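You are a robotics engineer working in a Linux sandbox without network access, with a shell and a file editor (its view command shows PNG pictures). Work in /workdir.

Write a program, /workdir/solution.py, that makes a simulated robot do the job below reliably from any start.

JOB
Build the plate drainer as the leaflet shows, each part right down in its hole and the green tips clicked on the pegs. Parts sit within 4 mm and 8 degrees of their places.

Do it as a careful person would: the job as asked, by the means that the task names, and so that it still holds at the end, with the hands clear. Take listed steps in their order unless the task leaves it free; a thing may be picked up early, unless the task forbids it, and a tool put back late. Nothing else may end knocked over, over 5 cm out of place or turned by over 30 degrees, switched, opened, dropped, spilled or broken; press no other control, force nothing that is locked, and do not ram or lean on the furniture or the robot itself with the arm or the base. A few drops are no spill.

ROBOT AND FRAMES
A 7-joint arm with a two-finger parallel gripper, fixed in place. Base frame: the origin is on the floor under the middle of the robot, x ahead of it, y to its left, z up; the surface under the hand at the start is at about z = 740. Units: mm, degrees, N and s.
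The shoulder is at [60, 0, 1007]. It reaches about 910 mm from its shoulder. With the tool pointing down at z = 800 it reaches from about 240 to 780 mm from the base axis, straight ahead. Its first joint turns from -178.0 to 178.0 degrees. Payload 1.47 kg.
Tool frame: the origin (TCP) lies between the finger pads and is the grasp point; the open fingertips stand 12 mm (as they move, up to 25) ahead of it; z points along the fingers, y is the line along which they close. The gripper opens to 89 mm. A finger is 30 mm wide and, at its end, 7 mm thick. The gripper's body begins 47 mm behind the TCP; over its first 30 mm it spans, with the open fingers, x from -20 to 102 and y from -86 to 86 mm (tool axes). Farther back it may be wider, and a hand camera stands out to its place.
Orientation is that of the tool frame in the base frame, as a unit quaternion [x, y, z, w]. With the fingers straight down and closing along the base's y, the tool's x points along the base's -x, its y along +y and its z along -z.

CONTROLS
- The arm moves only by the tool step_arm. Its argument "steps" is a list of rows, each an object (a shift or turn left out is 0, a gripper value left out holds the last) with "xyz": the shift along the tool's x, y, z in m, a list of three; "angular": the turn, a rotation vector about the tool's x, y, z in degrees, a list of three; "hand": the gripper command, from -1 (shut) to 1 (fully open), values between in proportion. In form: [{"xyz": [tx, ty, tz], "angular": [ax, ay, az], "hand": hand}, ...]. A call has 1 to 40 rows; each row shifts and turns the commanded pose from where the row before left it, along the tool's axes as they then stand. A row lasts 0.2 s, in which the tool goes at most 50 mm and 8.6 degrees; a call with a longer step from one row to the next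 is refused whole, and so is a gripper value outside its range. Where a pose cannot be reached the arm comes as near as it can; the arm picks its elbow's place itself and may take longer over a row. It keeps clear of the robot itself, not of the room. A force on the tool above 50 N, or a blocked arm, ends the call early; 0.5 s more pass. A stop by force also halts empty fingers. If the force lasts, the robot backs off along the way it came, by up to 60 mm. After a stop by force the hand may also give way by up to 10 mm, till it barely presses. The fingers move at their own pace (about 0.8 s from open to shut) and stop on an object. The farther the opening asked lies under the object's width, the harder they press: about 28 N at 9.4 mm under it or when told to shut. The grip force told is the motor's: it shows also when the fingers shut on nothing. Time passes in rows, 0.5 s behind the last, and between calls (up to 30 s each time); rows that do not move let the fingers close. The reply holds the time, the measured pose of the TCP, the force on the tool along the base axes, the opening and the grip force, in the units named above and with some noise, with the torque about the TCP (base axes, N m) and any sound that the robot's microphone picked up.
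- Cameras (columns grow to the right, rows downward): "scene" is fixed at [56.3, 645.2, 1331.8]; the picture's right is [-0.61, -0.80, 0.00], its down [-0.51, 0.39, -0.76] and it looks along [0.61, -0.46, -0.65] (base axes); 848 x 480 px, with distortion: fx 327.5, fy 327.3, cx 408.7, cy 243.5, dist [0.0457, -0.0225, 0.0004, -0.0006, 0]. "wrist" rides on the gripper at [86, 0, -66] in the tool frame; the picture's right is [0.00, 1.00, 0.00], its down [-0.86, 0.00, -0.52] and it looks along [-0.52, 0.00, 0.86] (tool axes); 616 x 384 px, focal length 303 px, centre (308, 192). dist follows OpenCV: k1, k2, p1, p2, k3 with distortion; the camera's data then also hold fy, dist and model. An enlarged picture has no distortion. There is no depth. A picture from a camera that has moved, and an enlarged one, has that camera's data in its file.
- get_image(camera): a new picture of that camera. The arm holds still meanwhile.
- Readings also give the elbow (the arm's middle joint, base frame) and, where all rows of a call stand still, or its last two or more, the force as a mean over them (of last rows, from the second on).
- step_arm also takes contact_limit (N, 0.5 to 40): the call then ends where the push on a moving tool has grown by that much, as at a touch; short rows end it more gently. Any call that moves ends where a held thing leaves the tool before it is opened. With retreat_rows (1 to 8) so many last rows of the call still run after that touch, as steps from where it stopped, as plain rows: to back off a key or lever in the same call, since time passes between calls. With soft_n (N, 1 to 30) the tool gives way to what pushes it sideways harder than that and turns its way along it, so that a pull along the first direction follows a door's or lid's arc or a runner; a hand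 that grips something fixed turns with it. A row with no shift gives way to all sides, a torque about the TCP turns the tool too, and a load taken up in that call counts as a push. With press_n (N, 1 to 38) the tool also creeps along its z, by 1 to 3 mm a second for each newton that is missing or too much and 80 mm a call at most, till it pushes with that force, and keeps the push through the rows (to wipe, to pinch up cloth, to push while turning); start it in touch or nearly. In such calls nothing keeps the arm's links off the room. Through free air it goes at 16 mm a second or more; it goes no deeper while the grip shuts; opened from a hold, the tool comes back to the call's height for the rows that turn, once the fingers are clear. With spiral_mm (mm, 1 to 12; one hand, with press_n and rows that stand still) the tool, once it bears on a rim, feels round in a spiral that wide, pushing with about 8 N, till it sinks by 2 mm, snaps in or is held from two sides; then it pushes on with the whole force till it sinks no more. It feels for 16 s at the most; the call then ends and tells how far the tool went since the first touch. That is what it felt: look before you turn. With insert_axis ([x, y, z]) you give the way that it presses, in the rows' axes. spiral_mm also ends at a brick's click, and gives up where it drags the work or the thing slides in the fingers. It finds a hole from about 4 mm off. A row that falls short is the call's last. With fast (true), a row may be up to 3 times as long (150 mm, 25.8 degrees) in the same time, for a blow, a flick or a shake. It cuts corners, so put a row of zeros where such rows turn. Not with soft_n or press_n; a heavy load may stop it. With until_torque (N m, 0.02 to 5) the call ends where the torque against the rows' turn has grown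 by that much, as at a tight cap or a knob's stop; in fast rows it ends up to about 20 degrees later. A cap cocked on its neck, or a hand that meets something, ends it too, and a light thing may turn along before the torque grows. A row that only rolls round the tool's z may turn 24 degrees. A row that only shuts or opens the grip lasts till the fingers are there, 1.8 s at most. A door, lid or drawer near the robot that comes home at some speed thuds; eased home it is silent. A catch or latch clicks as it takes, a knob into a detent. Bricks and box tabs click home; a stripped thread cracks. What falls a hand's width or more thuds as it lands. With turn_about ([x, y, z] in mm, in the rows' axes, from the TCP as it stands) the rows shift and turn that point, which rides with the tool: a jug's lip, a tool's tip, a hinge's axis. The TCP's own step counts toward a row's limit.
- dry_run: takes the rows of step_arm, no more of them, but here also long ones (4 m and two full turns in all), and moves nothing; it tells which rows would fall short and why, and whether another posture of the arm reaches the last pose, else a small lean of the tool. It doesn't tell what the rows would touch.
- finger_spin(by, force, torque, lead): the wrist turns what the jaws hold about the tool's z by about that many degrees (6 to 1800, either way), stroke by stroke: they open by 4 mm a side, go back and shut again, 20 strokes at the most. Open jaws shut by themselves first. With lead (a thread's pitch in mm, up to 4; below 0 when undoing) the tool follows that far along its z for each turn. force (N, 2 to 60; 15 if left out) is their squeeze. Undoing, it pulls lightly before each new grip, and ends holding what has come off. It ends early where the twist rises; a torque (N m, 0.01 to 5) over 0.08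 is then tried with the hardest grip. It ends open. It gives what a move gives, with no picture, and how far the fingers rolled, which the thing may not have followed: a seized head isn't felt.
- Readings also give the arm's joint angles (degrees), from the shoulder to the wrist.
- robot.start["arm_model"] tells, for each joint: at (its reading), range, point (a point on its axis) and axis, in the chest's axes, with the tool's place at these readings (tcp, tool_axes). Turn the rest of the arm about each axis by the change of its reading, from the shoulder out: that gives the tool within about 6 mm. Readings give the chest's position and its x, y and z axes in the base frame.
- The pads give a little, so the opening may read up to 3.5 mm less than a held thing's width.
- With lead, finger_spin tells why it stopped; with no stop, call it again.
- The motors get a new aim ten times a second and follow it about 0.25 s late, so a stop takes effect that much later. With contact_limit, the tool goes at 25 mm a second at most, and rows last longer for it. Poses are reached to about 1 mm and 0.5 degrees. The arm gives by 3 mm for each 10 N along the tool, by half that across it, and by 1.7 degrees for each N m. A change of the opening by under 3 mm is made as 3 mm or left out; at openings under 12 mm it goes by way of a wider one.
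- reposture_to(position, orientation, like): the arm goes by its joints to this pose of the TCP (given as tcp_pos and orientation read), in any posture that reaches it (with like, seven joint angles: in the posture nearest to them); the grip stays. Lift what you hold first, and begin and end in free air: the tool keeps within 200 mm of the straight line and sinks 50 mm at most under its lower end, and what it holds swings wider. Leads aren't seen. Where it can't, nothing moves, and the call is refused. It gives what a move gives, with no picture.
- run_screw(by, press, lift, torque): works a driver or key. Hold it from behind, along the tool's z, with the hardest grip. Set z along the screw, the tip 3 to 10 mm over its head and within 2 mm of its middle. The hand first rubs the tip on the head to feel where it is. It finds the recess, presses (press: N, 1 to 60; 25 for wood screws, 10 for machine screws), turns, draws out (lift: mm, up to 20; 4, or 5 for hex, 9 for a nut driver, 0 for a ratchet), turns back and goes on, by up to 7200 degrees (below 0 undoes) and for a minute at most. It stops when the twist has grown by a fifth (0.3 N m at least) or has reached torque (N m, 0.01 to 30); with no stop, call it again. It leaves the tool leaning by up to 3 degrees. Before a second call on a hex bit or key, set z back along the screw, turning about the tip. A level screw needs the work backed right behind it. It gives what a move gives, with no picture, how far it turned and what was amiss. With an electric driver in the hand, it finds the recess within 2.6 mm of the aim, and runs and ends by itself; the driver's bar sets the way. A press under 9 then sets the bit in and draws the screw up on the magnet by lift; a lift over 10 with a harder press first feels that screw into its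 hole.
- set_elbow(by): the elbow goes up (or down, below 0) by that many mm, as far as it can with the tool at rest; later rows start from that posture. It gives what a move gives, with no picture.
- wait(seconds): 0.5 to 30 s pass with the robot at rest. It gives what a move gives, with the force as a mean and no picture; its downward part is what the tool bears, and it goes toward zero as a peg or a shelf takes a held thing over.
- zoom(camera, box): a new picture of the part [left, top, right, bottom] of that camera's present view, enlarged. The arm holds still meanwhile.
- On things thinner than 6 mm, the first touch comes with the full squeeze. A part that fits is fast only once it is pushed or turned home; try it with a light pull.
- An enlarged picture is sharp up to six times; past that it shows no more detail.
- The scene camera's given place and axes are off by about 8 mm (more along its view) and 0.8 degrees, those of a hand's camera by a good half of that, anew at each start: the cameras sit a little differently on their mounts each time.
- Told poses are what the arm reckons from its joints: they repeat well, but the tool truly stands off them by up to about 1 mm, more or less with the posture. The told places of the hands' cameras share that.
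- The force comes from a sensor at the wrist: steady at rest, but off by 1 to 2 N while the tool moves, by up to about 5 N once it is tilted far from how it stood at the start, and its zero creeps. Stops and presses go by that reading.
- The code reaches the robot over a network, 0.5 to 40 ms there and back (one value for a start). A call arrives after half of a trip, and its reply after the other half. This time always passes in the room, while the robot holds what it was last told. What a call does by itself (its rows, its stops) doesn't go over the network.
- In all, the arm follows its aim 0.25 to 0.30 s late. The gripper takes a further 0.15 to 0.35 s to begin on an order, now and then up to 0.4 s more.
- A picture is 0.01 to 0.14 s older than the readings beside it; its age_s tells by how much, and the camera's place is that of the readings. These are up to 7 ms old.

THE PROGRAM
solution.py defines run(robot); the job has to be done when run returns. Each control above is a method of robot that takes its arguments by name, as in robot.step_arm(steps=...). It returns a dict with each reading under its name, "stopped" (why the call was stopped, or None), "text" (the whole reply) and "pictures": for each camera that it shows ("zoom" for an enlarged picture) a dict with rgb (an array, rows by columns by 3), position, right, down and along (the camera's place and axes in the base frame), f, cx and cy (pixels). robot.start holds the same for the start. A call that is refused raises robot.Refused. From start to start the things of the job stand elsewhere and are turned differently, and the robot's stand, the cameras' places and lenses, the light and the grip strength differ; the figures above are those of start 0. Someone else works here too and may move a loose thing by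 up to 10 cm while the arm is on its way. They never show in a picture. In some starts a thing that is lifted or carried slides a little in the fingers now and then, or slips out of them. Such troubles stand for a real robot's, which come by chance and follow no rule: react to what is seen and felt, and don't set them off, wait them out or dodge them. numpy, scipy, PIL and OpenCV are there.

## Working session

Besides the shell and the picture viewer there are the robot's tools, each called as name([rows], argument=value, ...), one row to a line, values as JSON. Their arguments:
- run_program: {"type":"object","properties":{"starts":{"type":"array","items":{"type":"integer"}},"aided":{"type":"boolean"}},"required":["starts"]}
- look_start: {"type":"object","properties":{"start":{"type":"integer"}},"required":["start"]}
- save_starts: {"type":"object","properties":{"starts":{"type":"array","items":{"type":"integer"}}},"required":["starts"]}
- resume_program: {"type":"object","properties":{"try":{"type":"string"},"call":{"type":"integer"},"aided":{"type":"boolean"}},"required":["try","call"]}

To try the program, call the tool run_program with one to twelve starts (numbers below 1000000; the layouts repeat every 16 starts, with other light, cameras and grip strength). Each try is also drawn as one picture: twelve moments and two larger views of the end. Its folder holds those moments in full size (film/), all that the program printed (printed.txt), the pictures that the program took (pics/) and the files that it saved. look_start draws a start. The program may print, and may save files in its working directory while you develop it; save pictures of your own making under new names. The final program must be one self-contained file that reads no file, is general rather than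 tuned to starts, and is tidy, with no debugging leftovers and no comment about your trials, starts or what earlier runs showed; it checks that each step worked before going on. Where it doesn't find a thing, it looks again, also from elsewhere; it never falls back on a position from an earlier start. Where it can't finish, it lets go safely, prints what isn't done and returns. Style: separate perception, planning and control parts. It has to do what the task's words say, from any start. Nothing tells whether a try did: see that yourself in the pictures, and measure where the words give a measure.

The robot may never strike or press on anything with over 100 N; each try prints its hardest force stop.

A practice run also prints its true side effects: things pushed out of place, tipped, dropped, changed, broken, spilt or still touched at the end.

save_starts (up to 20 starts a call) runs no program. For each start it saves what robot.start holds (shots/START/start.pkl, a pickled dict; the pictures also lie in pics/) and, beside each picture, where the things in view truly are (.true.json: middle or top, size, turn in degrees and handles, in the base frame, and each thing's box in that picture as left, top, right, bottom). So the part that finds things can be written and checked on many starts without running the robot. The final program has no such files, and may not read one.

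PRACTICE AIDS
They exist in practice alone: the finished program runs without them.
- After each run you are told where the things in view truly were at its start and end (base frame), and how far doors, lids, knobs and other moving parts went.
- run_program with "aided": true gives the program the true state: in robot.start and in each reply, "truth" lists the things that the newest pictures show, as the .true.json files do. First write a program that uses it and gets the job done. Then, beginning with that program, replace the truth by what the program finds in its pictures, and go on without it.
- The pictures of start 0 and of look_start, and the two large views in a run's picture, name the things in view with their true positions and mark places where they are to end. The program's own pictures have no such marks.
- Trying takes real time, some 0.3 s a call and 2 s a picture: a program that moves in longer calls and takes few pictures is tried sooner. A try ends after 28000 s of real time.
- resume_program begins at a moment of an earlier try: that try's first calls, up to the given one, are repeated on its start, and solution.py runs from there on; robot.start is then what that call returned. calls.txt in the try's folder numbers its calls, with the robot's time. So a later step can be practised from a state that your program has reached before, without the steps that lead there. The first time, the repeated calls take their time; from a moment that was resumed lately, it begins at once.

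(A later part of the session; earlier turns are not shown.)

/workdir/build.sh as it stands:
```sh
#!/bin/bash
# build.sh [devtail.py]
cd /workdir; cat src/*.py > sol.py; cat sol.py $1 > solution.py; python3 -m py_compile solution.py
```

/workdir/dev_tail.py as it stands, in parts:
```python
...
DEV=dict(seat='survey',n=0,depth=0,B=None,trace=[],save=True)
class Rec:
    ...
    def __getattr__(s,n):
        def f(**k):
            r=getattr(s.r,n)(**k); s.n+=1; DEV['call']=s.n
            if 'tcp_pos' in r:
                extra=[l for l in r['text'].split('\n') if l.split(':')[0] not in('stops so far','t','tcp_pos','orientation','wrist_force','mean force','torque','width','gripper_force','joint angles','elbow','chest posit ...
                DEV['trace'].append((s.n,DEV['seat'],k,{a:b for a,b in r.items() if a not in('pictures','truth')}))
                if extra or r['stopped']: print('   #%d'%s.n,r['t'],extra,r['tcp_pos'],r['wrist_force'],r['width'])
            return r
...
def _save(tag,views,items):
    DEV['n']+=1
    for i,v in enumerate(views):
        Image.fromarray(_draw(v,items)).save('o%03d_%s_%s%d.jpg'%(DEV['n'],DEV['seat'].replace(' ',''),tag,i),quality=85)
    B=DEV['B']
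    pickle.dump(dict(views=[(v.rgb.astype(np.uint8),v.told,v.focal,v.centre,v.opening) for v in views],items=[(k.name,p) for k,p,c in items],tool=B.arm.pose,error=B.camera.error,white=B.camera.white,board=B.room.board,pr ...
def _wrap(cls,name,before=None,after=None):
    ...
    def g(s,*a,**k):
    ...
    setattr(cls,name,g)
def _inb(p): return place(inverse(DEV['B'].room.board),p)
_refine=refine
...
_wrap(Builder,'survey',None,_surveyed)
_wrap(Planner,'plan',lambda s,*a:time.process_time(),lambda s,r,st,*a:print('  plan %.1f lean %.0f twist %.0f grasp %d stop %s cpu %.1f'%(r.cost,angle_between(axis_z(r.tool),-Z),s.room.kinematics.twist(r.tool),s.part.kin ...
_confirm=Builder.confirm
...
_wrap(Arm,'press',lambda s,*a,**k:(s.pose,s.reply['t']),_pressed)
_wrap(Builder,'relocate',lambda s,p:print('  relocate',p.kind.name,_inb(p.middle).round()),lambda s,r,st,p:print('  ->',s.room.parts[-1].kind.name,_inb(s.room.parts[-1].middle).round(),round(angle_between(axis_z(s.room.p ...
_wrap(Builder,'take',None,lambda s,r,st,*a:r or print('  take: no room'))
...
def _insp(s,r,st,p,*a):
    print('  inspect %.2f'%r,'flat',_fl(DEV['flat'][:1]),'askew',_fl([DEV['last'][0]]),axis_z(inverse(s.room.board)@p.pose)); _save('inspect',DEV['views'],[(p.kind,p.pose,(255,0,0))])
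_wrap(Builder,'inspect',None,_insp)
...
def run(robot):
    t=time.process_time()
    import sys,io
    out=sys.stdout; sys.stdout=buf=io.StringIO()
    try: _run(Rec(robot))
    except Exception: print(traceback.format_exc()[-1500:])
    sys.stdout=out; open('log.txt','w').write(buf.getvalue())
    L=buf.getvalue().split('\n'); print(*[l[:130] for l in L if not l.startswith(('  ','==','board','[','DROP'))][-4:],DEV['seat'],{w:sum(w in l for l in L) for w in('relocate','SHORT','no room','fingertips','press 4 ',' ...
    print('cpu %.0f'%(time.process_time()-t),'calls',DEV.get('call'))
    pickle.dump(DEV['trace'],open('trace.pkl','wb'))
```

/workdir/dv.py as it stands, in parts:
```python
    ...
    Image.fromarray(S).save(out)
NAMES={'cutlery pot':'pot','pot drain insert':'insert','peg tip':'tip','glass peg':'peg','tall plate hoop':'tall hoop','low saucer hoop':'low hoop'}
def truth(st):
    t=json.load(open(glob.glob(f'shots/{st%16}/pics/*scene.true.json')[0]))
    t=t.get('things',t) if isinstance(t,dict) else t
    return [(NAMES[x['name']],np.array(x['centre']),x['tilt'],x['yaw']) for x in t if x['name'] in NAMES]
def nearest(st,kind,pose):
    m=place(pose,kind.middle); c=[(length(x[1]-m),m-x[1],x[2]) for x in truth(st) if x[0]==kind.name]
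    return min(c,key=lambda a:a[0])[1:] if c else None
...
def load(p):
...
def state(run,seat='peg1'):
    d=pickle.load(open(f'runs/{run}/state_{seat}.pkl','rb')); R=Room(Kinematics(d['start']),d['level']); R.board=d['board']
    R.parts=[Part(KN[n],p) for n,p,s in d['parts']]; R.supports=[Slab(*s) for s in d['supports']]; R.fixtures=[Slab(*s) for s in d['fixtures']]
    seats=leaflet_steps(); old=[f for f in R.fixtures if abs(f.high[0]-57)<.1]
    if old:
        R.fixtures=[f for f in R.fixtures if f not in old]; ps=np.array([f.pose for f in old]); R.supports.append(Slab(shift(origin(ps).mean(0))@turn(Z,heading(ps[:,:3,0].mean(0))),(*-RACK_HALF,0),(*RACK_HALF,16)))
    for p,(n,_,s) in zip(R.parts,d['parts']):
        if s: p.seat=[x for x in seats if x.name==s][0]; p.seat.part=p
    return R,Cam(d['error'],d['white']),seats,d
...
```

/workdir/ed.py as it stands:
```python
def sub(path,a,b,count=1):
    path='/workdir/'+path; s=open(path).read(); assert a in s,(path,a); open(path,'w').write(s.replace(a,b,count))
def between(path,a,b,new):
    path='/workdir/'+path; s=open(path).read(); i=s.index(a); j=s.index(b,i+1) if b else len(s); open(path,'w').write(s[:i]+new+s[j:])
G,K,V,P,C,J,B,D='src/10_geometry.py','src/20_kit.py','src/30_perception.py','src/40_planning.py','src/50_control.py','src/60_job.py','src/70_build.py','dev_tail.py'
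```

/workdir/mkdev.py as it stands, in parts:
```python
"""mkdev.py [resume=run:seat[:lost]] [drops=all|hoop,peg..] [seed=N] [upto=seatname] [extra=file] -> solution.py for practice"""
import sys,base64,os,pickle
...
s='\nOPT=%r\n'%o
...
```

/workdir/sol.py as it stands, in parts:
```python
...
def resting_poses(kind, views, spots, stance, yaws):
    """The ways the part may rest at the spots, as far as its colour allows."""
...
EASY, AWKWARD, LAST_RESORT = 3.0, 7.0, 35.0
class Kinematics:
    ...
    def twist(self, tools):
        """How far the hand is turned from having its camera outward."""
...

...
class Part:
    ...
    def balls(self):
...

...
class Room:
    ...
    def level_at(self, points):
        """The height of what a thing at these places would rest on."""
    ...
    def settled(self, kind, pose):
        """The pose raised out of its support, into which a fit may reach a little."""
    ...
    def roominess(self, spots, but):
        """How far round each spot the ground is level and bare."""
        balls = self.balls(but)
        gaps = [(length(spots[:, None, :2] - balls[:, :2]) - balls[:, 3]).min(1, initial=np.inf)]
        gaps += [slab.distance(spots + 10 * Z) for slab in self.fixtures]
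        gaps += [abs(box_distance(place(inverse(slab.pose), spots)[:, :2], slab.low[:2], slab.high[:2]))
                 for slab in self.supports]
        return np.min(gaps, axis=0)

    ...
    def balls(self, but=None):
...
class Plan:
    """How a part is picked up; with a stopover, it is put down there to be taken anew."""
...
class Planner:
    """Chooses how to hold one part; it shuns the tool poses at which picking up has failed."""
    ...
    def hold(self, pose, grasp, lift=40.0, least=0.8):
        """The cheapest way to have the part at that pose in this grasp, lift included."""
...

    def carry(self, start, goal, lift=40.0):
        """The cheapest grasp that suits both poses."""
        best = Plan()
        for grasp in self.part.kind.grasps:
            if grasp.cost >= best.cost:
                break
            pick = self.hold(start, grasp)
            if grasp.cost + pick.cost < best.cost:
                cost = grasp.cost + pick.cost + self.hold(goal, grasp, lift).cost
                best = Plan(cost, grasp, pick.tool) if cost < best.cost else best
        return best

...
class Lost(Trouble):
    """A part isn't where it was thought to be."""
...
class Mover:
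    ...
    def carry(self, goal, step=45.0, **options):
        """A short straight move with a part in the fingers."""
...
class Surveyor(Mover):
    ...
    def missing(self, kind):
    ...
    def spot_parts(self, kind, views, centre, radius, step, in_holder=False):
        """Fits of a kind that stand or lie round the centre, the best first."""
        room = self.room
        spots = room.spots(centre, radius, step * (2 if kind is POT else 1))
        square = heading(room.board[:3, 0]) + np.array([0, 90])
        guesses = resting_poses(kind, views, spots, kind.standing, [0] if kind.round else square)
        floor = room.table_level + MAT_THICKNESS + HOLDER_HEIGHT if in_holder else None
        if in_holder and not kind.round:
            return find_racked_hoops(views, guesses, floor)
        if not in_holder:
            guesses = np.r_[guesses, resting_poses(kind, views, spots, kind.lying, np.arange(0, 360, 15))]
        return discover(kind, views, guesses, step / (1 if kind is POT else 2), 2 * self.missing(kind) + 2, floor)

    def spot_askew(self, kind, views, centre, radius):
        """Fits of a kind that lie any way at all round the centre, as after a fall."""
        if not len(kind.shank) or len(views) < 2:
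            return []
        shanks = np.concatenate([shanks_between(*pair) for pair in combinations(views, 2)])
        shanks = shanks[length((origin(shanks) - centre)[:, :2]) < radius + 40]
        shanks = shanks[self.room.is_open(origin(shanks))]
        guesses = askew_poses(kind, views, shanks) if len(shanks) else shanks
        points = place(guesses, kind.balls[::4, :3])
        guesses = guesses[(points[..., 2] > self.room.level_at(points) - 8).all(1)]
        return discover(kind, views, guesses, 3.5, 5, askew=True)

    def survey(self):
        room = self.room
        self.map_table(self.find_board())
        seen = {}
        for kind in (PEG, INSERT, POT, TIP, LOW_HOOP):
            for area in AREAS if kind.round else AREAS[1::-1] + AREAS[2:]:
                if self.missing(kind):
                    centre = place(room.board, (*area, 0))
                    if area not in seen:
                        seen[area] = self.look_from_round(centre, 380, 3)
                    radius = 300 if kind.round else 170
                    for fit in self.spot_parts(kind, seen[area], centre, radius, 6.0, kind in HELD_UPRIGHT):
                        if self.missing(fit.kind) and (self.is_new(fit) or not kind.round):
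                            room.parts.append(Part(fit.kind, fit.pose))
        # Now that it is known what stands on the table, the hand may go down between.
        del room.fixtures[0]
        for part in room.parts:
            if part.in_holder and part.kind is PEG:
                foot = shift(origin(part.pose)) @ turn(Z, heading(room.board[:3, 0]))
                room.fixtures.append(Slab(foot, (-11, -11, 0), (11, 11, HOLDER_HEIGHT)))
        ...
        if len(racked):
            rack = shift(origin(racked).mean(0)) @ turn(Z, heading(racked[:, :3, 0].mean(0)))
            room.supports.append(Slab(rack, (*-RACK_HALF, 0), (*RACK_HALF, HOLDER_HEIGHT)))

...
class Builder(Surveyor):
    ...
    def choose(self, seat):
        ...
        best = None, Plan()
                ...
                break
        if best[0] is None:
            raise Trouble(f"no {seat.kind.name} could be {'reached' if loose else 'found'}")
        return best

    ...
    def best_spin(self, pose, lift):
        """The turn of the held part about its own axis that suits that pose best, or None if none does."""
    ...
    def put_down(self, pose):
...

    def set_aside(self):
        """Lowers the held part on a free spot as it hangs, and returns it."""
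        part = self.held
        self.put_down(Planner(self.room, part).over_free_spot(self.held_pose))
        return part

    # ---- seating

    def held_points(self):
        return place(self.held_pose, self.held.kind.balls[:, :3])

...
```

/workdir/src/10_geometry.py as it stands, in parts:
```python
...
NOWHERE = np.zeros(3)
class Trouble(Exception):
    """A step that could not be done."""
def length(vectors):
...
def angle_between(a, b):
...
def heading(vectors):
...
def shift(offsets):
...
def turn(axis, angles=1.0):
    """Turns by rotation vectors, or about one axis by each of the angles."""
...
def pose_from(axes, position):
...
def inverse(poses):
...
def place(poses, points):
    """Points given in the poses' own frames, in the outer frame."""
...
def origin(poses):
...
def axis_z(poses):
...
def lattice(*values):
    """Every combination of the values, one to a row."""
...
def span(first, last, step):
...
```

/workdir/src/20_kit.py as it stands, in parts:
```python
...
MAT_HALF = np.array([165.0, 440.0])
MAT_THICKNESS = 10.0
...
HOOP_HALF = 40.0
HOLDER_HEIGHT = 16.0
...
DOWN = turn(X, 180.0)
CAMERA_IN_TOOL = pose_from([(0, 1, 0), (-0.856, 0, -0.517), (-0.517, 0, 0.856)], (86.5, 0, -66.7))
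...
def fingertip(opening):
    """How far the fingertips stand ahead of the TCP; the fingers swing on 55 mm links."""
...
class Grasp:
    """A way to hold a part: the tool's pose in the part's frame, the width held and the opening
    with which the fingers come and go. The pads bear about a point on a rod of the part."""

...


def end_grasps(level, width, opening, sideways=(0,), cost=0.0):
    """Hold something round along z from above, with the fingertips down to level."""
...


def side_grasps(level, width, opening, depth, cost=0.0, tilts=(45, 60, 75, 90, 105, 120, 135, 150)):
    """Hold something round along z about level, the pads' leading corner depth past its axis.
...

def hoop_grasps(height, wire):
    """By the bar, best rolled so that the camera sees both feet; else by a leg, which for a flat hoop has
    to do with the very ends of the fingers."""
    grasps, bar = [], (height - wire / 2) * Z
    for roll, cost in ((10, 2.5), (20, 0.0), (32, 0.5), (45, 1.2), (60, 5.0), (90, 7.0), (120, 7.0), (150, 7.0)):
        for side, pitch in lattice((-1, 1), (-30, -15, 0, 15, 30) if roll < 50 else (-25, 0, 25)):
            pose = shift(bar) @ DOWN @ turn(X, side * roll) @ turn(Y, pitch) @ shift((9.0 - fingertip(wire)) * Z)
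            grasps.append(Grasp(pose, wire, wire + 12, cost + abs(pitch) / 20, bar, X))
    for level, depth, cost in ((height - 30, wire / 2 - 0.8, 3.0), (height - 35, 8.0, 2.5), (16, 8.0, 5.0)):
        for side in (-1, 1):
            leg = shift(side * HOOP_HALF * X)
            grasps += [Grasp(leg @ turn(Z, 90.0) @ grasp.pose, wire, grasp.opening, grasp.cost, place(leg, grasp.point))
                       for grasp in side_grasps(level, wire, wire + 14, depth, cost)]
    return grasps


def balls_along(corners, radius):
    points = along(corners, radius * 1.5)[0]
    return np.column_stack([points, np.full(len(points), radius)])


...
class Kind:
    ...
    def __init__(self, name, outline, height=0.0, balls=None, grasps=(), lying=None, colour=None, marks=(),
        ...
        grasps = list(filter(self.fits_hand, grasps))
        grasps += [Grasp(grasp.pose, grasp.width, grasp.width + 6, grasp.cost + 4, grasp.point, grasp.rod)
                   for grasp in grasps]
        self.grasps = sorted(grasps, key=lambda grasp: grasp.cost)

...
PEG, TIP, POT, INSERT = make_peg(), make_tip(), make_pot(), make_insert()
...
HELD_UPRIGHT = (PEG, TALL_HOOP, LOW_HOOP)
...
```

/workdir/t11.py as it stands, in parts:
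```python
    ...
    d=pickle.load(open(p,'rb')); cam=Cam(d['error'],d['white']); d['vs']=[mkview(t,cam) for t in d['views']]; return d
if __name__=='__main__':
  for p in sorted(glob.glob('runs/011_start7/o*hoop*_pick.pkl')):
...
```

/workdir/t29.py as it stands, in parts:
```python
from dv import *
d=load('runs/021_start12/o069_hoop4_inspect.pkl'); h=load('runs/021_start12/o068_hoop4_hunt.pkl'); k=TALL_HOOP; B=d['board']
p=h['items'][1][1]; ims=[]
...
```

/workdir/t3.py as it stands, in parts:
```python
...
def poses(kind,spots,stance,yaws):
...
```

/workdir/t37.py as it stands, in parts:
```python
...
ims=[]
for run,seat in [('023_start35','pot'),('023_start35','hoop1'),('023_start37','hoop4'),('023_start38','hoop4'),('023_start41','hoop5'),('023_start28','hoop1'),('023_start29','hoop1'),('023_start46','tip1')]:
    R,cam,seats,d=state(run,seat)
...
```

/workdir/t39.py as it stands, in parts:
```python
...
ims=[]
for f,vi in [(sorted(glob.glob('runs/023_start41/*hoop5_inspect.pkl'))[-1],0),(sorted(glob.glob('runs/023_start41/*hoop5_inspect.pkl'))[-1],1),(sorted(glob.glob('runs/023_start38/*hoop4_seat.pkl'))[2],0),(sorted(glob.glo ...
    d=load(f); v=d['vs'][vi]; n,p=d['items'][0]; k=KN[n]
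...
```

```bash
cd /workdir && cat > tmp/e3.py <<'E'
from ed import *
between(K,'def hoop_grasps(','def balls_along(','''def hoop_grasps(height, wire):
    """By the bar, best rolled so that the camera sees both feet; else by a leg, best with the camera looking
    down along it. A flat hoop has to be taken with the very ends of the fingers."""
    grasps, bar, shallow = [], (height - wire / 2) * Z, wire / 2 - 0.8
    for roll, cost in ((10, 2.5), (20, 0.0), (32, 0.5), (45, 1.2), (60, 5.0), (90, 7.0), (120, 7.0), (150, 7.0)):
        for side, pitch in lattice((-1, 1), (-30, -15, 0, 15, 30) if roll < 50 else (-25, 0, 25)):
            pose = shift(bar) @ DOWN @ turn(X, side * roll) @ turn(Y, pitch) @ shift((9.0 - fingertip(wire)) * Z)
            grasps.append(Grasp(pose, wire, wire + 12, cost + abs(pitch) / 20, bar, X))
    rods = [(pose_from([Y, Z, X], bar), 0.0, shallow, 6.0)]
    for level, depth, cost in ((height - 30, shallow, 3.0), (height - 35, 8.0, 2.5), (16, 8.0, 5.0)):
        rods += [(shift(side * HOOP_HALF * X) @ turn(Z, 90.0), level, depth, cost) for side in (-1, 1)]
    for rod, level, depth, cost in rods:
        for grasp in side_grasps(level, wire, wire + 14, depth, cost):
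            pose = rod @ grasp.pose
            flat_sight = np.clip((angle_between(origin(pose @ CAMERA_IN_TOOL), Z) - 50) / 3, 0, 6)
            grasps.append(Grasp(pose, wire, grasp.opening, grasp.cost, place(rod, grasp.point), axis_z(rod), flat_sight))
    return grasps


''')
between(K,'''    with which the fingers come and go.''','def end_grasps(','''    with which the fingers come and go. The pads bear about a point on a rod of the part. To its
    cost comes that of a poor view when the part is to be seated."""

    def __init__(self, pose, width, opening, cost=0.0, point=NOWHERE, rod=Z, poor_view=0.0):
        self.pose, self.width, self.opening, self.cost = pose, width, opening, cost
        self.point, self.rod, self.poor_view = point, rod, poor_view

    def narrowed(self):
        narrow = copy(self)
        narrow.opening, narrow.cost = self.width + 6, self.cost + 4
        return narrow


''')
sub(K,'''        grasps += [Grasp(grasp.pose, grasp.width, grasp.width + 6, grasp.cost + 4, grasp.point, grasp.rod)
                   for grasp in grasps]
        self.grasps = sorted(grasps, key''','''        self.grasps = sorted(grasps + [grasp.narrowed() for grasp in grasps], key''')
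between(P,'''    def carry(self, start''',None,'''    def carry(self, start, goal, lift=40.0, seating=False):
        """The cheapest grasp that suits both poses."""
        best = Plan()
        for grasp in self.part.kind.grasps:
            cost = grasp.cost + seating * grasp.poor_view
            if cost < best.cost:
                pick = self.hold(start, grasp)
                if cost + pick.cost < best.cost:
                    cost += pick.cost + self.hold(goal, grasp, lift).cost
                    best = Plan(cost, grasp, pick.tool) if cost < best.cost else best
        return best

    def free_spots(self, roomy):
        """A few places on the mat or beyond its ends: in easy reach, and if possible so many mm clear all round."""
        room, mat = self.room, self.room.supports[0]
        spots = place(mat.pose, lattice(span(-120, 120, 12), span(-600, 600, 12), [0]))
        spots[:, 2] = room.level_at(spots)
        spots = spots[spots[:, 2] < mat.pose[2, 3] + 1]
        reach = length((spots - room.kinematics.shoulder)[:, :2])
        costs = (abs(reach - 500) / 100 + length(spots - self.part.middle) / 600
                 + np.maximum(0, roomy - room.roominess(spots, self.part)) / 10)
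        for _ in range(5):
            spot = spots[costs.argmin()]
            costs[length(spots - spot) < 110] = np.inf
            yield spot

    def resting_on(self, spot, poses):
        """The poses, shifted to rest with their lowest point on the spot, as far as it has room for them."""
        kind = self.part.kind
        for pose in poses:
            lowest = (place(pose, kind.balls[:, :3])[:, 2] - kind.balls[:, 3]).min()
            pose = shift(spot - (*place(pose, kind.middle)[:2], lowest)) @ pose
            if (self.room.roominess(place(pose, kind.balls[:, :3]), self.part) > kind.balls[:, 3] + 3).all():
                yield pose

    def asides(self, pose):
        """Poses on free spots for a part that hangs at that pose, and may topple when it is let go."""
        for spot in self.free_spots(self.part.kind.height):
            yield from self.resting_on(spot, turn(Z, (0, 60, -60, 120, -120)) @ pose)

    def plan(self, home, lift):
        part, kind = self.part, self.part.kind
        if kind is PEG and not part.upright:
            ends = part.pose, part.pose @ kind.inverted
            part.pose = min(ends, key=lambda pose: self.carry(pose, home, lift).cost)
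        best = self.carry(part.pose, home, lift, seating=True)
        stances = [kind.standing] * (kind not in HELD_UPRIGHT) + list(turn(Z, np.arange(0, 360, 45)) @ kind.lying)
        for index, spot in enumerate(self.free_spots(kind.size + 5)):
            if best.cost < (2.5 if index else 1) * AWKWARD:
                break
            for stopover in self.resting_on(spot, stances):
                cost = self.carry(stopover, home, lift, seating=True).cost
                if cost < best.cost - AWKWARD / 2:
                    # Fingers that reach under a thin part have to let go of it a little above the mat.
                    stopover = shift((0, 0, 0 if kind.round else 9)) @ stopover
                    first = self.carry(part.pose, stopover)
                    if cost + first.cost < best.cost:
                        best, first.stopover = first, stopover
                        best.cost += cost
        # Wherever it topples from a free spot, it will be easier to take than here.
        for stopover in self.asides(part.pose) if best.grasp is None else ():
            best = self.carry(part.pose, stopover)
            if best.grasp:
                best.stopover, best.cost = stopover, best.cost + LAST_RESORT
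                break
        return best


''')
between(B,'''    def set_aside(self):''','''    # ---- seating''','''    def set_aside(self):
        """Lowers the held part on a free spot as it hangs, and returns it."""
        part = self.held
        for pose in Planner(self.room, part).asides(self.held_pose):
            if self.best_spin(pose, 40.0) is not None:
                self.put_down(pose)
                return part
        raise Trouble(f"there is no room to put the {part.kind.name} down")

''')
sub(J,'''            rack = shift(origin(racked).mean(0)) @''','''            rack = shift((*origin(racked).mean(0)[:2], room.table_level + MAT_THICKNESS)) @''')
sub(J,'''        guesses = resting_poses(kind, views, spots, kind.standing, [0] if kind.round else square)
        floor = room.table_level + MAT_THICKNESS + HOLDER_HEIGHT if in_holder else None
''','''        mat = room.table_level + MAT_THICKNESS
        feet = np.minimum(spots, (np.inf, np.inf, mat)) if kind in HELD_UPRIGHT else spots
        guesses = resting_poses(kind, views, feet, kind.standing, [0] if kind.round else square)
        floor = mat + HOLDER_HEIGHT if in_holder else None
''')
sub(J,"self.room.level_at(points) - 8).all(1)]","self.room.level_at(points) - HOLDER_HEIGHT - 2).all(1)]")
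for f in ('dv.py','mkdev.py'): sub(f,"shift(origin(ps).mean(0))","shift((*origin(ps).mean(0)[:2],R.table_level+10))")
E
PYTHONPATH=. python3 tmp/e3.py && ./build.sh && cat > t41.py <<'E'
from dv import *
def show(R,P,part,seat):
    home=shift(place(R.board,seat.mouth)-seat.depth*Z)@turn(Z,heading(R.board[:3,0])); t=time.time(); r=Planner(R,part).plan(home,seat.depth+24); g=r.grasp
    print('  plan %.1f'%r.cost,*( ('lean %.0f twist %.0f'%(angle_between(axis_z(r.tool),-Z),R.kinematics.twist(r.tool)),'pt',g.point,'tilt %.0f view %.1f'%(angle_between(axis_z(g.pose),-Z),g.poor_view),'stop',None if r.stopover is None else (place(inverse(R.board)@r.stopover,part.kind.middle).round(),axis_z(inverse(R.board)@r.stopover))) if g else ()),'cpu %.0f'%(time.time()-t)); return r
if __name__=='__main__':
  for run,seat,pat,i in [('023_start35','pot','pot_inspect',0),('023_start37','hoop4','hoop4_inspect',-1),('023_start41','hoop7','hoop5_inspect',-1),('023_start38','hoop4','hoop4_inspect',0)]:
    R,cam,seats,d=state(run,seat); s=[x for x in seats if x.name.replace(' ','')==seat][0]
    n,p=load(sorted(glob.glob(f'runs/{run}/*{pat}.pkl'))[i])['items'][0]
    part=[q for q in R.parts if q.kind is s.kind and not q.seat][0]; part.pose=R.settled(s.kind,p); print(run,place(inverse(R.board)@part.pose,s.kind.middle),axis_z(inverse(R.board)@p))
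    for k in range(3):
        r=show(R,None,part,s)
        if r.stopover is None: break
        part.pose=shift((0,0,0 if s.kind.round else -9))@r.stopover
E
python3 t41.py
```

```text
023_start35 [ 222.43 -379.92   -6.7 ] [ 0.99 -0.14 -0.01]
  plan 8.9 lean 30 twist 20 pt [ 0.  0. 28.] tilt 120 view 0.0 stop (array([-129., -310.,    3.]), array([-0.71, -0.71, -0.  ])) cpu 5
  plan 1.8 lean 61 twist 81 pt [ 0.  0. 73.] tilt 30 view 0.0 stop None cpu 0
023_start37 [ 38.63 467.15 -26.06] [ 0.31  0.95 -0.02]
  plan 15.4 lean 29 twist 20 pt [-40.   0.  78.] tilt 120 view 0.0 stop (array([ -57., -518.,  -24.]), array([ 1.,  0., -0.])) cpu 12
  plan 8.2 lean 30 twist 43 pt [40.  0. 78.] tilt 60 view 0.0 stop None cpu 7
023_start41 [-11.31 318.36  -6.86] [-0.01  1.    0.  ]
  plan 14.8 lean 1 twist 42 pt [40.  0. 46.] tilt 90 view 0.0 stop (array([-128.,  229.,  -14.]), array([-0.71,  0.71,  0.  ])) cpu 28
  plan 8.0 lean 30 twist 86 pt [40.  0. 46.] tilt 60 view 0.0 stop None cpu 12
023_start38 [-19.45 493.84 -32.56] [0.03 1.   0.01]
  plan 15.8 lean 30 twist 33 pt [40.  0. 78.] tilt 120 view 0.0 stop (array([-140., -516.,  -24.]), array([1., 0., 0.])) cpu 9
  plan 7.4 lean 30 twist 41 pt [40.  0. 78.] tilt 60 view 0.0 stop None cpu 6
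```

```bash
cd /workdir && cat > tmp/e4.py <<'E'
from ed import *
sub(P,'''        """How far round each spot the ground is level and bare."""
''','''        """How far round each spot the ground is level and bare. The table ends soon behind the mat's near side."""
''')
sub(P,'''                 for slab in self.supports]
        return np.min(gaps, axis=0)''','''                 for slab in self.supports]
        return np.min(gaps + [place(inverse(self.supports[0].pose), spots)[:, 0] + MAT_HALF[0]], axis=0)''')
sub(B,'''        if best[0] is None:
            raise Trouble(f"no {seat.kind.name} could be {'reached' if loose else 'found'}")
''','''        if best[0] is None:
            raise Lost(loose[0]) if loose else Trouble(f"no {seat.kind.name} could be found")
''')
sub(D,'''            if 'tcp_pos' in r:
''','''            if r.get('truth') is not None and r.get('pictures'):
                T=r['truth']; T=T.get('things',T) if isinstance(T,dict) else T; DEV['truths']=DEV.get('truths',[])[-2:]+[T]
            if 'tcp_pos' in r:
''')
sub(D,"prior=DEV.get('prior'))","prior=DEV.get('prior'),truths=DEV.get('truths'))")
sub(D,'''def _inb(p)''','''NAMES={'cutlery pot':'pot','pot drain insert':'insert','peg tip':'tip','glass peg':'peg','tall plate hoop':'tall hoop','low saucer hoop':'low hoop'}
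def _true(kind,pose):
    c=[x for T in DEV.get('truths',[])[-1:] for x in T if NAMES.get(x['name'])==kind.name]
    if not c: return ''
    m=place(pose,kind.middle); x=min(c,key=lambda x:length(x['centre']-m))
    return 'ERR %s tilt %d/%d'%((m-x['centre']).round().astype(int),angle_between(axis_z(pose),Z),x['tilt'])
def _inb(p)''')
sub(D,"axis_z(inverse(s.room.board)@p.pose));","axis_z(inverse(s.room.board)@p.pose),_true(p.kind,p.pose));")
sub(D,"'missing',s.missing(p.kind)))","'missing',s.missing(p.kind),_true(s.room.parts[-1].kind,s.room.parts[-1].pose)))")
E
PYTHONPATH=. python3 tmp/e4.py && python3 mkdev.py drops=hoop p=0.5 early=.75 seed=1 keep=2 upto=hoop7
```

```text
(no output)
```

run_program(starts=[3,5,6,9,12,14], aided=true)

```text
start 3: the program ran to its end; ended at 1371 s after 720 calls; force stops 0; side effects: none; picture: runs/024_start3/film.png
truly, at the start (base frame, mm): tall plate hoop middle [128.0, 635.0, 804.0], turned -45.0 degrees; tall plate hoop middle [175.0, 589.0, 804.0], turned -45.0 degrees; tall plate hoop middle [198.0, 565.0, 804.0], turned -45.0 degrees; tall plate hoop middle [245.0, 519.0, 804.0], turned -45.0 degrees; low saucer hoop middle [154.0, 610.0, 788.0], turned -45.0 degrees; low saucer hoop middle [224.0, 540.0, 788.0], turned -45.0 degrees; low saucer hoop middle [271.0, 493.0, 788.0], turned -45.0 degrees; glass peg middle [548.0, 152.0, 807.0], turned -45.0 degrees; glass peg middle [588.0, 112.0, 807.0], turned -45.0 degrees; glass peg middle [627.0, 73.0, 807.0], turned -45.0 degrees; glass peg middle [667.0, 33.0, 807.0], turned -45.0 degrees; cutlery pot middle [854.0, 239.0, 768.0], turned 127.0 degrees; pot drain insert middle [662.0, 194.0, 809.0], turned 133.0 degrees; peg tip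 middle [552.0, 100.0, 761.0], turned 32.0 degrees; peg tip middle [501.0, 23.0, 761.0], turned 26.0 degrees; peg tip middle [519.0, -39.0, 749.0], turned -41.0 degrees
truly, at the end (base frame, mm): tall plate hoop middle [340.0, 382.0, 812.0], turned -45.0 degrees; tall plate hoop middle [360.0, 363.0, 812.0], turned 135.0 degrees; tall plate hoop middle [319.0, 403.0, 812.0], turned -45.0 degrees; tall plate hoop middle [295.0, 427.0, 812.0], turned 135.0 degrees; low saucer hoop middle [426.0, 296.0, 796.0], turned -45.0 degrees; low saucer hoop middle [402.0, 319.0, 796.0], turned -45.0 degrees; low saucer hoop middle [382.0, 339.0, 796.0], turned 135.0 degrees; glass peg middle [391.0, 483.0, 815.0], turned -46.0 degrees; glass peg middle [447.0, 427.0, 815.0], turned 75.0 degrees; glass peg middle [504.0, 369.0, 815.0], turned 142.0 degrees; glass peg middle [561.0, 313.0, 815.0], turned 25.0 degrees; cutlery pot middle [854.0, 239.0, 768.0], turned 127.0 degrees; pot drain insert middle [662.0, 194.0, 809.0], turned 133.0 degrees; peg tip middle [391.0, 483.0, 872.0], turned 123.0 degrees; peg tip middle [447.0, 427.0, 872.0], turned 17.0 degrees; peg tip middle [561.0, 313.0, 872.0], turned 150.0 degrees
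The plate drainer is built.  hoop 7 {'relocate': 8, 'press 4 ': 21, 'press 7 ': 4, 'check q': 34, 'snap': 4, 'DROP': 4, 'left the': 1}
cpu 345 calls 720

start 5: the program ran to its end; ended at 2424 s after 1051 calls; force stops 0; side effects: none; picture: runs/024_start5/film.png
truly, at the start (base frame, mm): tall plate hoop middle [440.0, 558.0, 804.0], turned -90.0 degrees; tall plate hoop middle [440.0, 492.0, 804.0], turned -90.0 degrees; tall plate hoop middle [440.0, 459.0, 804.0], turned -90.0 degrees; tall plate hoop middle [440.0, 393.0, 804.0], turned -90.0 degrees; low saucer hoop middle [440.0, 522.0, 788.0], turned -90.0 degrees; low saucer hoop middle [440.0, 423.0, 788.0], turned -90.0 degrees; low saucer hoop middle [440.0, 357.0, 788.0], turned -90.0 degrees; glass peg middle [395.0, -80.0, 807.0], turned -90.0 degrees; glass peg middle [395.0, -136.0, 807.0], turned -90.0 degrees; glass peg middle [395.0, -192.0, 807.0], turned -90.0 degrees; glass peg middle [395.0, -248.0, 807.0], turned -90.0 degrees; cutlery pot middle [507.0, -186.0, 797.0], turned 89.0 degrees; pot drain insert middle [594.0, -136.0, 809.0], turned -162.0 degrees; peg tip middle [312.0, 0.0, 761.0], turned 146.0 degrees; peg tip middle [357.0, -101.0, 761.0], turned 135.0 degrees; peg tip middle [272.0, -202.0, 761.0], turned -18.0 degrees
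truly, at the end (base frame, mm): tall plate hoop middle [411.0, 234.0, 812.0], turned -90.0 degrees; tall plate hoop middle [411.0, 260.0, 812.0], turned -90.0 degrees; tall plate hoop middle [443.0, 406.0, 769.0], turned -8.0 degrees; tall plate hoop middle [411.0, 294.0, 812.0], turned 90.0 degrees; low saucer hoop middle [410.0, 111.0, 796.0], turned -90.0 degrees; low saucer hoop middle [411.0, 140.0, 796.0], turned -90.0 degrees; low saucer hoop middle [411.0, 170.0, 796.0], turned 90.0 degrees; glass peg middle [518.0, 265.0, 815.0], turned 53.0 degrees; glass peg middle [518.0, 185.0, 815.0], turned -18.0 degrees; glass peg middle [518.0, 105.0, 815.0], turned -101.0 degrees; glass peg middle [518.0, 24.0, 815.0], turned 16.0 degrees; cutlery pot middle [507.0, -186.0, 797.0], turned 88.0 degrees; pot drain insert middle [594.0, -136.0, 809.0], turned -162.0 degrees; peg tip middle [518.0, 265.0, 872.0], turned 180.0 degrees; peg tip middle [518.0, 185.0, 872.0], turned 151.0 degrees; peg tip middle [518.0, 105.0, 872.0], turned 49.0 degrees
FAILED hoop 4 hoop 4 could not be put in The plate drainer is built.  hoop 7 {'relocate': 13, 'press 4 ': 10, 'press 7 ': 4, 'check q': 32, 'snap': 4, 'DROP': 3, 'FAILED': 1}
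cpu 1149 calls 1051

start 6: the program ran to its end; ended at 2650 s after 925 calls; force stops 0; side effects: none; picture: runs/024_start6/film.png
truly, at the start (base frame, mm): tall plate hoop middle [22.0, 741.0, 804.0], turned -45.0 degrees; tall plate hoop middle [69.0, 695.0, 804.0], turned -45.0 degrees; tall plate hoop middle [92.0, 671.0, 804.0], turned -45.0 degrees; tall plate hoop middle [139.0, 625.0, 804.0], turned -45.0 degrees; low saucer hoop middle [48.0, 716.0, 788.0], turned -45.0 degrees; low saucer hoop middle [118.0, 646.0, 788.0], turned -45.0 degrees; low saucer hoop middle [165.0, 599.0, 788.0], turned -45.0 degrees; glass peg middle [442.0, 258.0, 807.0], turned -45.0 degrees; glass peg middle [482.0, 218.0, 807.0], turned -45.0 degrees; glass peg middle [521.0, 179.0, 807.0], turned -45.0 degrees; glass peg middle [561.0, 139.0, 807.0], turned -45.0 degrees; cutlery pot middle [565.0, 306.0, 797.0], turned -150.0 degrees; pot drain insert middle [696.0, 432.0, 756.0], turned 130.0 degrees; peg tip middle [345.0, 238.0, 761.0], turned -74.0 degrees; peg tip middle [409.0, 126.0, 761.0], turned 70.0 degrees; peg tip middle [495.0, 158.0, 761.0], turned 49.0 degrees
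truly, at the end (base frame, mm): tall plate hoop middle [231.0, 490.0, 812.0], turned -45.0 degrees; tall plate hoop middle [101.0, 856.0, 748.0], turned -99.0 degrees; tall plate hoop middle [213.0, 509.0, 812.0], turned -45.0 degrees; tall plate hoop middle [193.0, 528.0, 812.0], turned -45.0 degrees; low saucer hoop middle [297.0, 424.0, 796.0], turned -45.0 degrees; low saucer hoop middle [276.0, 446.0, 796.0], turned -45.0 degrees; low saucer hoop middle [183.0, 579.0, 776.0], turned -45.0 degrees; glass peg middle [285.0, 589.0, 815.0], turned 105.0 degrees; glass peg middle [342.0, 532.0, 815.0], turned 108.0 degrees; glass peg middle [398.0, 476.0, 815.0], turned 97.0 degrees; glass peg middle [455.0, 419.0, 815.0], turned -15.0 degrees; cutlery pot middle [565.0, 306.0, 797.0], turned -150.0 degrees; pot drain insert middle [696.0, 432.0, 756.0], turned 130.0 degrees; peg tip middle [285.0, 589.0, 872.0], turned 12.0 degrees; peg tip middle [342.0, 532.0, 872.0], turned 113.0 degrees; peg tip middle [398.0, 476.0, 872.0], turned 165.0 degrees
FAILED hoop 4 hoop 4 could not be put in FAILED hoop 7 hoop 7 could not be put in The plate drainer is built.  hoop 7 {'relocate': 23, 'SHORT': 1, 'press 4 ': 10, 'press 7 ': 4, 'check q': 26, 'snap': 4, 'DROP': 3, 'FAILED': 2}
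cpu 1509 calls 925

start 9: the program ran to its end; ended at 1179 s after 583 calls; force stops 0; side effects: none; picture: runs/024_start9/film.png
truly, at the start (base frame, mm): tall plate hoop middle [-13.0, 777.0, 804.0], turned -45.0 degrees; tall plate hoop middle [34.0, 730.0, 804.0], turned -45.0 degrees; tall plate hoop middle [57.0, 707.0, 804.0], turned -45.0 degrees; tall plate hoop middle [104.0, 660.0, 804.0], turned -45.0 degrees; low saucer hoop middle [13.0, 751.0, 788.0], turned -45.0 degrees; low saucer hoop middle [83.0, 681.0, 788.0], turned -45.0 degrees; low saucer hoop middle [129.0, 634.0, 788.0], turned -45.0 degrees; glass peg middle [407.0, 293.0, 807.0], turned -45.0 degrees; glass peg middle [446.0, 254.0, 807.0], turned -45.0 degrees; glass peg middle [486.0, 214.0, 807.0], turned -45.0 degrees; glass peg middle [525.0, 175.0, 807.0], turned -45.0 degrees; cutlery pot middle [527.0, 405.0, 797.0], turned -13.0 degrees; pot drain insert middle [580.0, 290.0, 809.0], turned -45.0 degrees; peg tip middle [274.0, 267.0, 761.0], turned -48.0 degrees; peg tip middle [327.0, 175.0, 751.0], turned 91.0 degrees; peg tip middle [450.0, 200.0, 761.0], turned -139.0 degrees
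truly, at the end (base frame, mm): tall plate hoop middle [199.0, 523.0, 812.0], turned -45.0 degrees; tall plate hoop middle [219.0, 502.0, 812.0], turned 136.0 degrees; tall plate hoop middle [174.0, 546.0, 812.0], turned -45.0 degrees; tall plate hoop middle [156.0, 566.0, 812.0], turned -45.0 degrees; low saucer hoop middle [262.0, 459.0, 796.0], turned -45.0 degrees; low saucer hoop middle [241.0, 481.0, 796.0], turned -45.0 degrees; low saucer hoop middle [282.0, 438.0, 796.0], turned 135.0 degrees; glass peg middle [363.0, 510.0, 815.0], turned 26.0 degrees; glass peg middle [419.0, 455.0, 815.0], turned 42.0 degrees; cutlery pot middle [527.0, 405.0, 797.0], turned -13.0 degrees; pot drain insert middle [580.0, 290.0, 809.0], turned -45.0 degrees; peg tip middle [250.0, 624.0, 872.0], turned 8.0 degrees; peg tip middle [306.0, 568.0, 872.0], turned 48.0 degrees; peg tip middle [363.0, 511.0, 872.0], turned -132.0 degrees; peg tip middle [419.0, 455.0, 872.0], turned -105.0 degrees; drainer base middle [286.0, 491.0, 763.0], turned -45.0 degrees
The plate drainer is built.  hoop 7 {'relocate': 5, 'press 4 ': 11, 'press 7 ': 4, 'check q': 30, 'snap': 4, 'DROP': 3, 'left the': 2}
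cpu 376 calls 583

start 12: the program ran to its end; ended at 2161 s after 1005 calls; force stops 0; side effects: none; picture: runs/024_start12/film.png
truly, at the start (base frame, mm): tall plate hoop middle [490.0, 558.0, 804.0], turned -90.0 degrees; tall plate hoop middle [490.0, 492.0, 804.0], turned -90.0 degrees; tall plate hoop middle [490.0, 459.0, 804.0], turned -90.0 degrees; tall plate hoop middle [490.0, 393.0, 804.0], turned -90.0 degrees; low saucer hoop middle [490.0, 522.0, 788.0], turned -90.0 degrees; low saucer hoop middle [490.0, 423.0, 788.0], turned -90.0 degrees; low saucer hoop middle [490.0, 357.0, 788.0], turned -90.0 degrees; glass peg middle [445.0, -80.0, 807.0], turned -90.0 degrees; glass peg middle [445.0, -136.0, 807.0], turned -90.0 degrees; glass peg middle [445.0, -192.0, 807.0], turned -90.0 degrees; glass peg middle [445.0, -248.0, 807.0], turned -90.0 degrees; cutlery pot middle [574.0, -86.0, 797.0], turned -73.0 degrees; pot drain insert middle [528.0, -221.0, 809.0], turned -179.0 degrees; peg tip middle [392.0, -118.0, 761.0], turned 93.0 degrees; peg tip middle [408.0, -163.0, 761.0], turned 163.0 degrees; peg tip middle [352.0, -198.0, 761.0], turned -153.0 degrees
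truly, at the end (base frame, mm): tall plate hoop middle [461.0, 260.0, 812.0], turned -90.0 degrees; tall plate hoop middle [461.0, 230.0, 812.0], turned -89.0 degrees; tall plate hoop middle [460.0, 286.0, 812.0], turned -90.0 degrees; tall plate hoop middle [461.0, 197.0, 812.0], turned -90.0 degrees; low saucer hoop middle [460.0, 112.0, 796.0], turned -90.0 degrees; low saucer hoop middle [461.0, 140.0, 796.0], turned -90.0 degrees; low saucer hoop middle [461.0, 170.0, 796.0], turned 90.0 degrees; glass peg middle [568.0, 265.0, 815.0], turned 53.0 degrees; glass peg middle [568.0, 185.0, 815.0], turned -62.0 degrees; glass peg middle [568.0, 105.0, 815.0], turned 64.0 degrees; glass peg middle [568.0, 25.0, 815.0], turned -63.0 degrees; cutlery pot middle [574.0, -86.0, 797.0], turned -73.0 degrees; pot drain insert middle [528.0, -221.0, 809.0], turned -179.0 degrees; peg tip middle [568.0, 185.0, 872.0], turned 75.0 degrees; peg tip middle [568.0, 105.0, 872.0], turned 36.0 degrees; peg tip middle [568.0, 25.0, 872.0], turned -120.0 degrees
The plate drainer is built.  hoop 7 {'relocate': 10, 'no room': 1, 'press 4 ': 11, 'press 7 ': 4, 'check q': 34, 'snap': 4, 'DROP': 5, 'left the': 1}
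cpu 840 calls 1005

start 14: the program ran to its end; ended at 2610 s after 1189 calls; force stops 0; side effects: none; picture: runs/024_start14/film.png
truly, at the start (base frame, mm): tall plate hoop middle [22.0, 671.0, 804.0], turned -45.0 degrees; tall plate hoop middle [69.0, 624.0, 804.0], turned -45.0 degrees; tall plate hoop middle [92.0, 601.0, 804.0], turned -45.0 degrees; tall plate hoop middle [139.0, 554.0, 804.0], turned -45.0 degrees; low saucer hoop middle [48.0, 645.0, 788.0], turned -45.0 degrees; low saucer hoop middle [118.0, 575.0, 788.0], turned -45.0 degrees; low saucer hoop middle [165.0, 528.0, 788.0], turned -45.0 degrees; glass peg middle [442.0, 187.0, 807.0], turned -45.0 degrees; glass peg middle [482.0, 148.0, 807.0], turned -45.0 degrees; glass peg middle [521.0, 108.0, 807.0], turned -45.0 degrees; glass peg middle [561.0, 69.0, 807.0], turned -45.0 degrees; cutlery pot middle [564.0, 311.0, 797.0], turned -128.0 degrees; pot drain insert middle [633.0, 217.0, 809.0], turned -72.0 degrees; peg tip middle [351.0, 175.0, 761.0], turned -51.0 degrees; peg tip middle [386.0, 71.0, 761.0], turned -140.0 degrees; peg tip middle [482.0, 100.0, 761.0], turned 120.0 degrees
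truly, at the end (base frame, mm): tall plate hoop middle [235.0, 456.0, 812.0], turned -51.0 degrees; tall plate hoop middle [260.0, 427.0, 812.0], turned -51.0 degrees; tall plate hoop middle [217.0, 479.0, 812.0], turned -51.0 degrees; tall plate hoop middle [522.0, 228.0, 753.0], turned -91.0 degrees; low saucer hoop middle [48.0, 645.0, 788.0], turned -45.0 degrees; low saucer hoop middle [116.0, 579.0, 788.0], turned -45.0 degrees; low saucer hoop middle [212.0, 548.0, 774.0], turned 129.0 degrees; glass peg middle [346.0, 615.0, 747.0], turned 43.0 degrees; glass peg middle [370.0, 462.0, 815.0], turned -49.0 degrees; glass peg middle [420.0, 400.0, 815.0], turned -55.0 degrees; glass peg middle [469.0, 337.0, 815.0], turned 13.0 degrees; cutlery pot middle [566.0, 315.0, 797.0], turned -129.0 degrees; pot drain insert middle [633.0, 217.0, 809.0], turned -72.0 degrees; peg tip middle [387.0, 575.0, 749.0], turned -136.0 degrees; peg tip middle [370.0, 462.0, 872.0], turned -37.0 degrees; peg tip middle [420.0, 400.0, 872.0], turned 21.0 degrees
FAILED hoop 4 no tall hoop could be found FAILED hoop 5 hoop 5 could not be put in The plate drainer is built.  hoop 5 {'relocate': 9, 'SHORT': 10, 'no room': 1, 'press 4 ': 7, 'press 7 ': 4, 'check q': 22, 'snap': 4, 'DROP': 3, 'FAILED': 2, 'NOWAY': 3, 'BOARD': 1}
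cpu 893 calls 1189
```

```bash
cd /workdir; for s in 3 5 6 9 12 14; do echo "#### $s"; grep -h "^DROP\|^  -> \|BOARD\|FAILED\|left the" runs/024_start$s/log.txt | sed 's/  */ /g; s/ missing 0//; s/.*left the.*/ slip/; s/ hoop//' | awk '{printf "%s%s", (/^DROP/?"\n":" |"), $0}' | cut -c1-420; echo; done
```

```text
#### 3

DROP 1 [-40. 150. 181.] | -> tall [-185. 54. -20.] 106 ERR [ 1 -1 4] tilt 106/105
DROP 3 [-10. 360. 243.] | -> tall [108. 449. -22.] 91 ERR [-1 -3 6] tilt 90/90 | -> tall [112. 454. -28.] 90 ERR [-2 4 1] tilt 89/90 | slip | -> tall [111. 451. -27.] 92 ERR [-2 3 2] tilt 92/90
DROP 5 [-13. 204. 211.] | -> low [-12. 194. -0.] 83 ERR [0 1 0] tilt 83/83 | -> low [-10. 205. -1.] 84 ERR [0 0 0] tilt 83/84
DROP 6 [-14. 274. 211.] | -> low [ 61. 326. -13.] 90 ERR [ 1 -1 2] tilt 90/90 | -> low [ 60. 326. -14.] 90 ERR [ 2 -1 1] tilt 89/90

#### 5

DROP 1 [-40. 150. 181.] | -> tall [ -3. 202. -0.] 85 ERR [ 0 -1 0] tilt 85/85
DROP 2 [-16. 285. 244.] | -> tall [ -7. 258. -6.] 90 ERR [ 0 -3 1] tilt 90/90 | -> tall [ -7. 257. -6.] 90 ERR [ 0 -4 1] tilt 89/90 | -> tall [ -4. 258. -6.] 89 ERR [ 3 -3 1] tilt 89/90 | -> tall [ -5. 259. -6.] 91 ERR [ 2 -2 1] tilt 90/90 | -> tall [ -6. 259. -6.] 89 ERR [ 1 -2 1] tilt 88/90 | -> tall [-50. 119. 30.] 1 ERR [-11 3 -6] tilt 0/0 | -> tall [ -4. 259. -7.] 90 ERR [ 3 -2 0] tilt 89/90 | -> tall [ -6. 260.
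DROP 7 [-16. 267. 209.] | -> low [-14. 364. -6.] 90 ERR [ 1 -2 1] tilt 89/90

#### 6

DROP 2 [-21. 240. 244.] | -> tall [-40. 269. 22.] 89 ERR [0 1 1] tilt 88/89
DROP 3 [-10. 360. 163.] | -> tall [127. 442. -30.] 90 ERR [-3 1 -1] tilt 90/90 | -> tall [126. 439. -28.] 91 ERR [-1 -1 1] tilt 91/90 | -> tall [129. 440. -27.] 90 ERR [0 1 2] tilt 90/90 | -> tall [128. 439. -28.] 87 ERR [0 0 1] tilt 86/90 | -> tall [130. 441. -31.] 90 ERR [-1 3 -2] tilt 90/90 | -> tall [124. 440. -22.] 90 ERR [-4 -2 6] tilt 89/90 | -> tall [128. 438. -24.] 91 ERR [ 1 -1 5] tilt 90/90 | -> tall [125.
DROP 5 [ -7. 201. 151.] | -> low [117. 447. -25.] 87 ERR [ 37 142 -36] tilt 87/4 | -> low [115. 449. -23.] 88 ERR [-98 276 -22] tilt 87/80 | -> low [114. 451. -23.] 92 ERR [-101 277 -23] tilt 91/80 | -> low [114. 448. -23.] 91 ERR [-99 275 -23] tilt 91/80 | -> low [118. 446. -24.] 90 ERR [-94 276 -23] tilt 89/80 | -> low [115. 447. -23.] 91 ERR [-97 274 -23] tilt 91/80 | -> low [120. 452. -30.] 88 ERR [-97 281 -29] t

#### 9

DROP 3 [-11. 357. 202.] | -> tall [-99. 471. -30.] 91 ERR [ 3 1 -3] tilt 91/90 | slip | -> tall [-99. 481. -27.] 90 ERR [2 1 2] tilt 90/90 | slip | -> tall [ -85. -406. -20.] 90 ERR [ 3 -1 3] tilt 90/90
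DROP 6 [-19. 323. 210.] | -> low [ -5. 391. -7.] 90 ERR [0 0 0] tilt 89/90
DROP 7 [-10. 215. 132.] | -> low [-11. 209. 13.] 6 ERR [-1 0 1] tilt 5/6

#### 12

DROP 1 [-40. 140. 183.] | -> tall [-17. 442. 22.] 1 ERR [-7 26 -7] tilt 1/9
DROP 2 [-19. 277. 244.] | -> tall [-17. 436. 23.] 3 ERR [-7 20 -6] tilt 3/9 | -> tall [ 73. 249. -11.] 104 ERR [3 1 1] tilt 103/103 | -> tall [ 61. 292. -7.] 92 ERR [-2 1 4] tilt 91/90 | -> tall [-102. -513. -26.] 90 missing 1 ERR [ 3 -1 0] tilt 90/83 | -> tall [ -98. -457. -24.] 82 ERR [1 2 0] tilt 82/82
DROP 4 [-134. -523. 141.] | -> tall [-136. -541. -32.] 89 ERR [2 2 0] tilt 89/90
DROP 5 [-11. 225. 171.] | -> low [-11. 189. -0.] 79 ERR [ 0 2 -1] tilt 78/79 | slip | -> low [-10. 190. -0.] 78 ERR [ 1 1 -1] tilt 78/79
DROP 6 [-19. 209. 206.] | -> low [-17. 214. -7.] 89 ERR [0 0 0] tilt 89/90

#### 14

DROP 1 [-11. 271. 180.] | -> tall [-12. 423. 32.] 4 ERR [-5 4 3] tilt 3/9 | -> tall [ 11. 222. 22.] 82 ERR [0 0 1] tilt 81/82
DROP 4 [-30. 181. 184.] | -> tall [-40. 115. 37.] 0 missing 1 ERR [0 1 0] tilt 0/0 |FAILED 4 no tall hoop could be found
DROP 5 [-25. 113. 211.] | -> tall [-40. 115. 37.] 0 missing 1 ERR [ 3 -2 0] tilt 0/5 | BOARD moved [ 16.25 -11.56 0.08] -6.1361211755940275 | -> low [-169. 206. -21.] 89 ERR [ -36 -134 -34] tilt 89/9 | -> low [ 71. -252. -23.] 89 ERR [ 342 -312 -21] tilt 89/88 | -> low [ 28. -244. -21.] 91 ERR [ 303 -332 -20] tilt 90/88 | -> low [ 15. -239. -20.] 95 ERR [ 290 -337 -19] tilt 94/88 | -> low [ 35. -252. -21.] 88 ERR [ 3
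```

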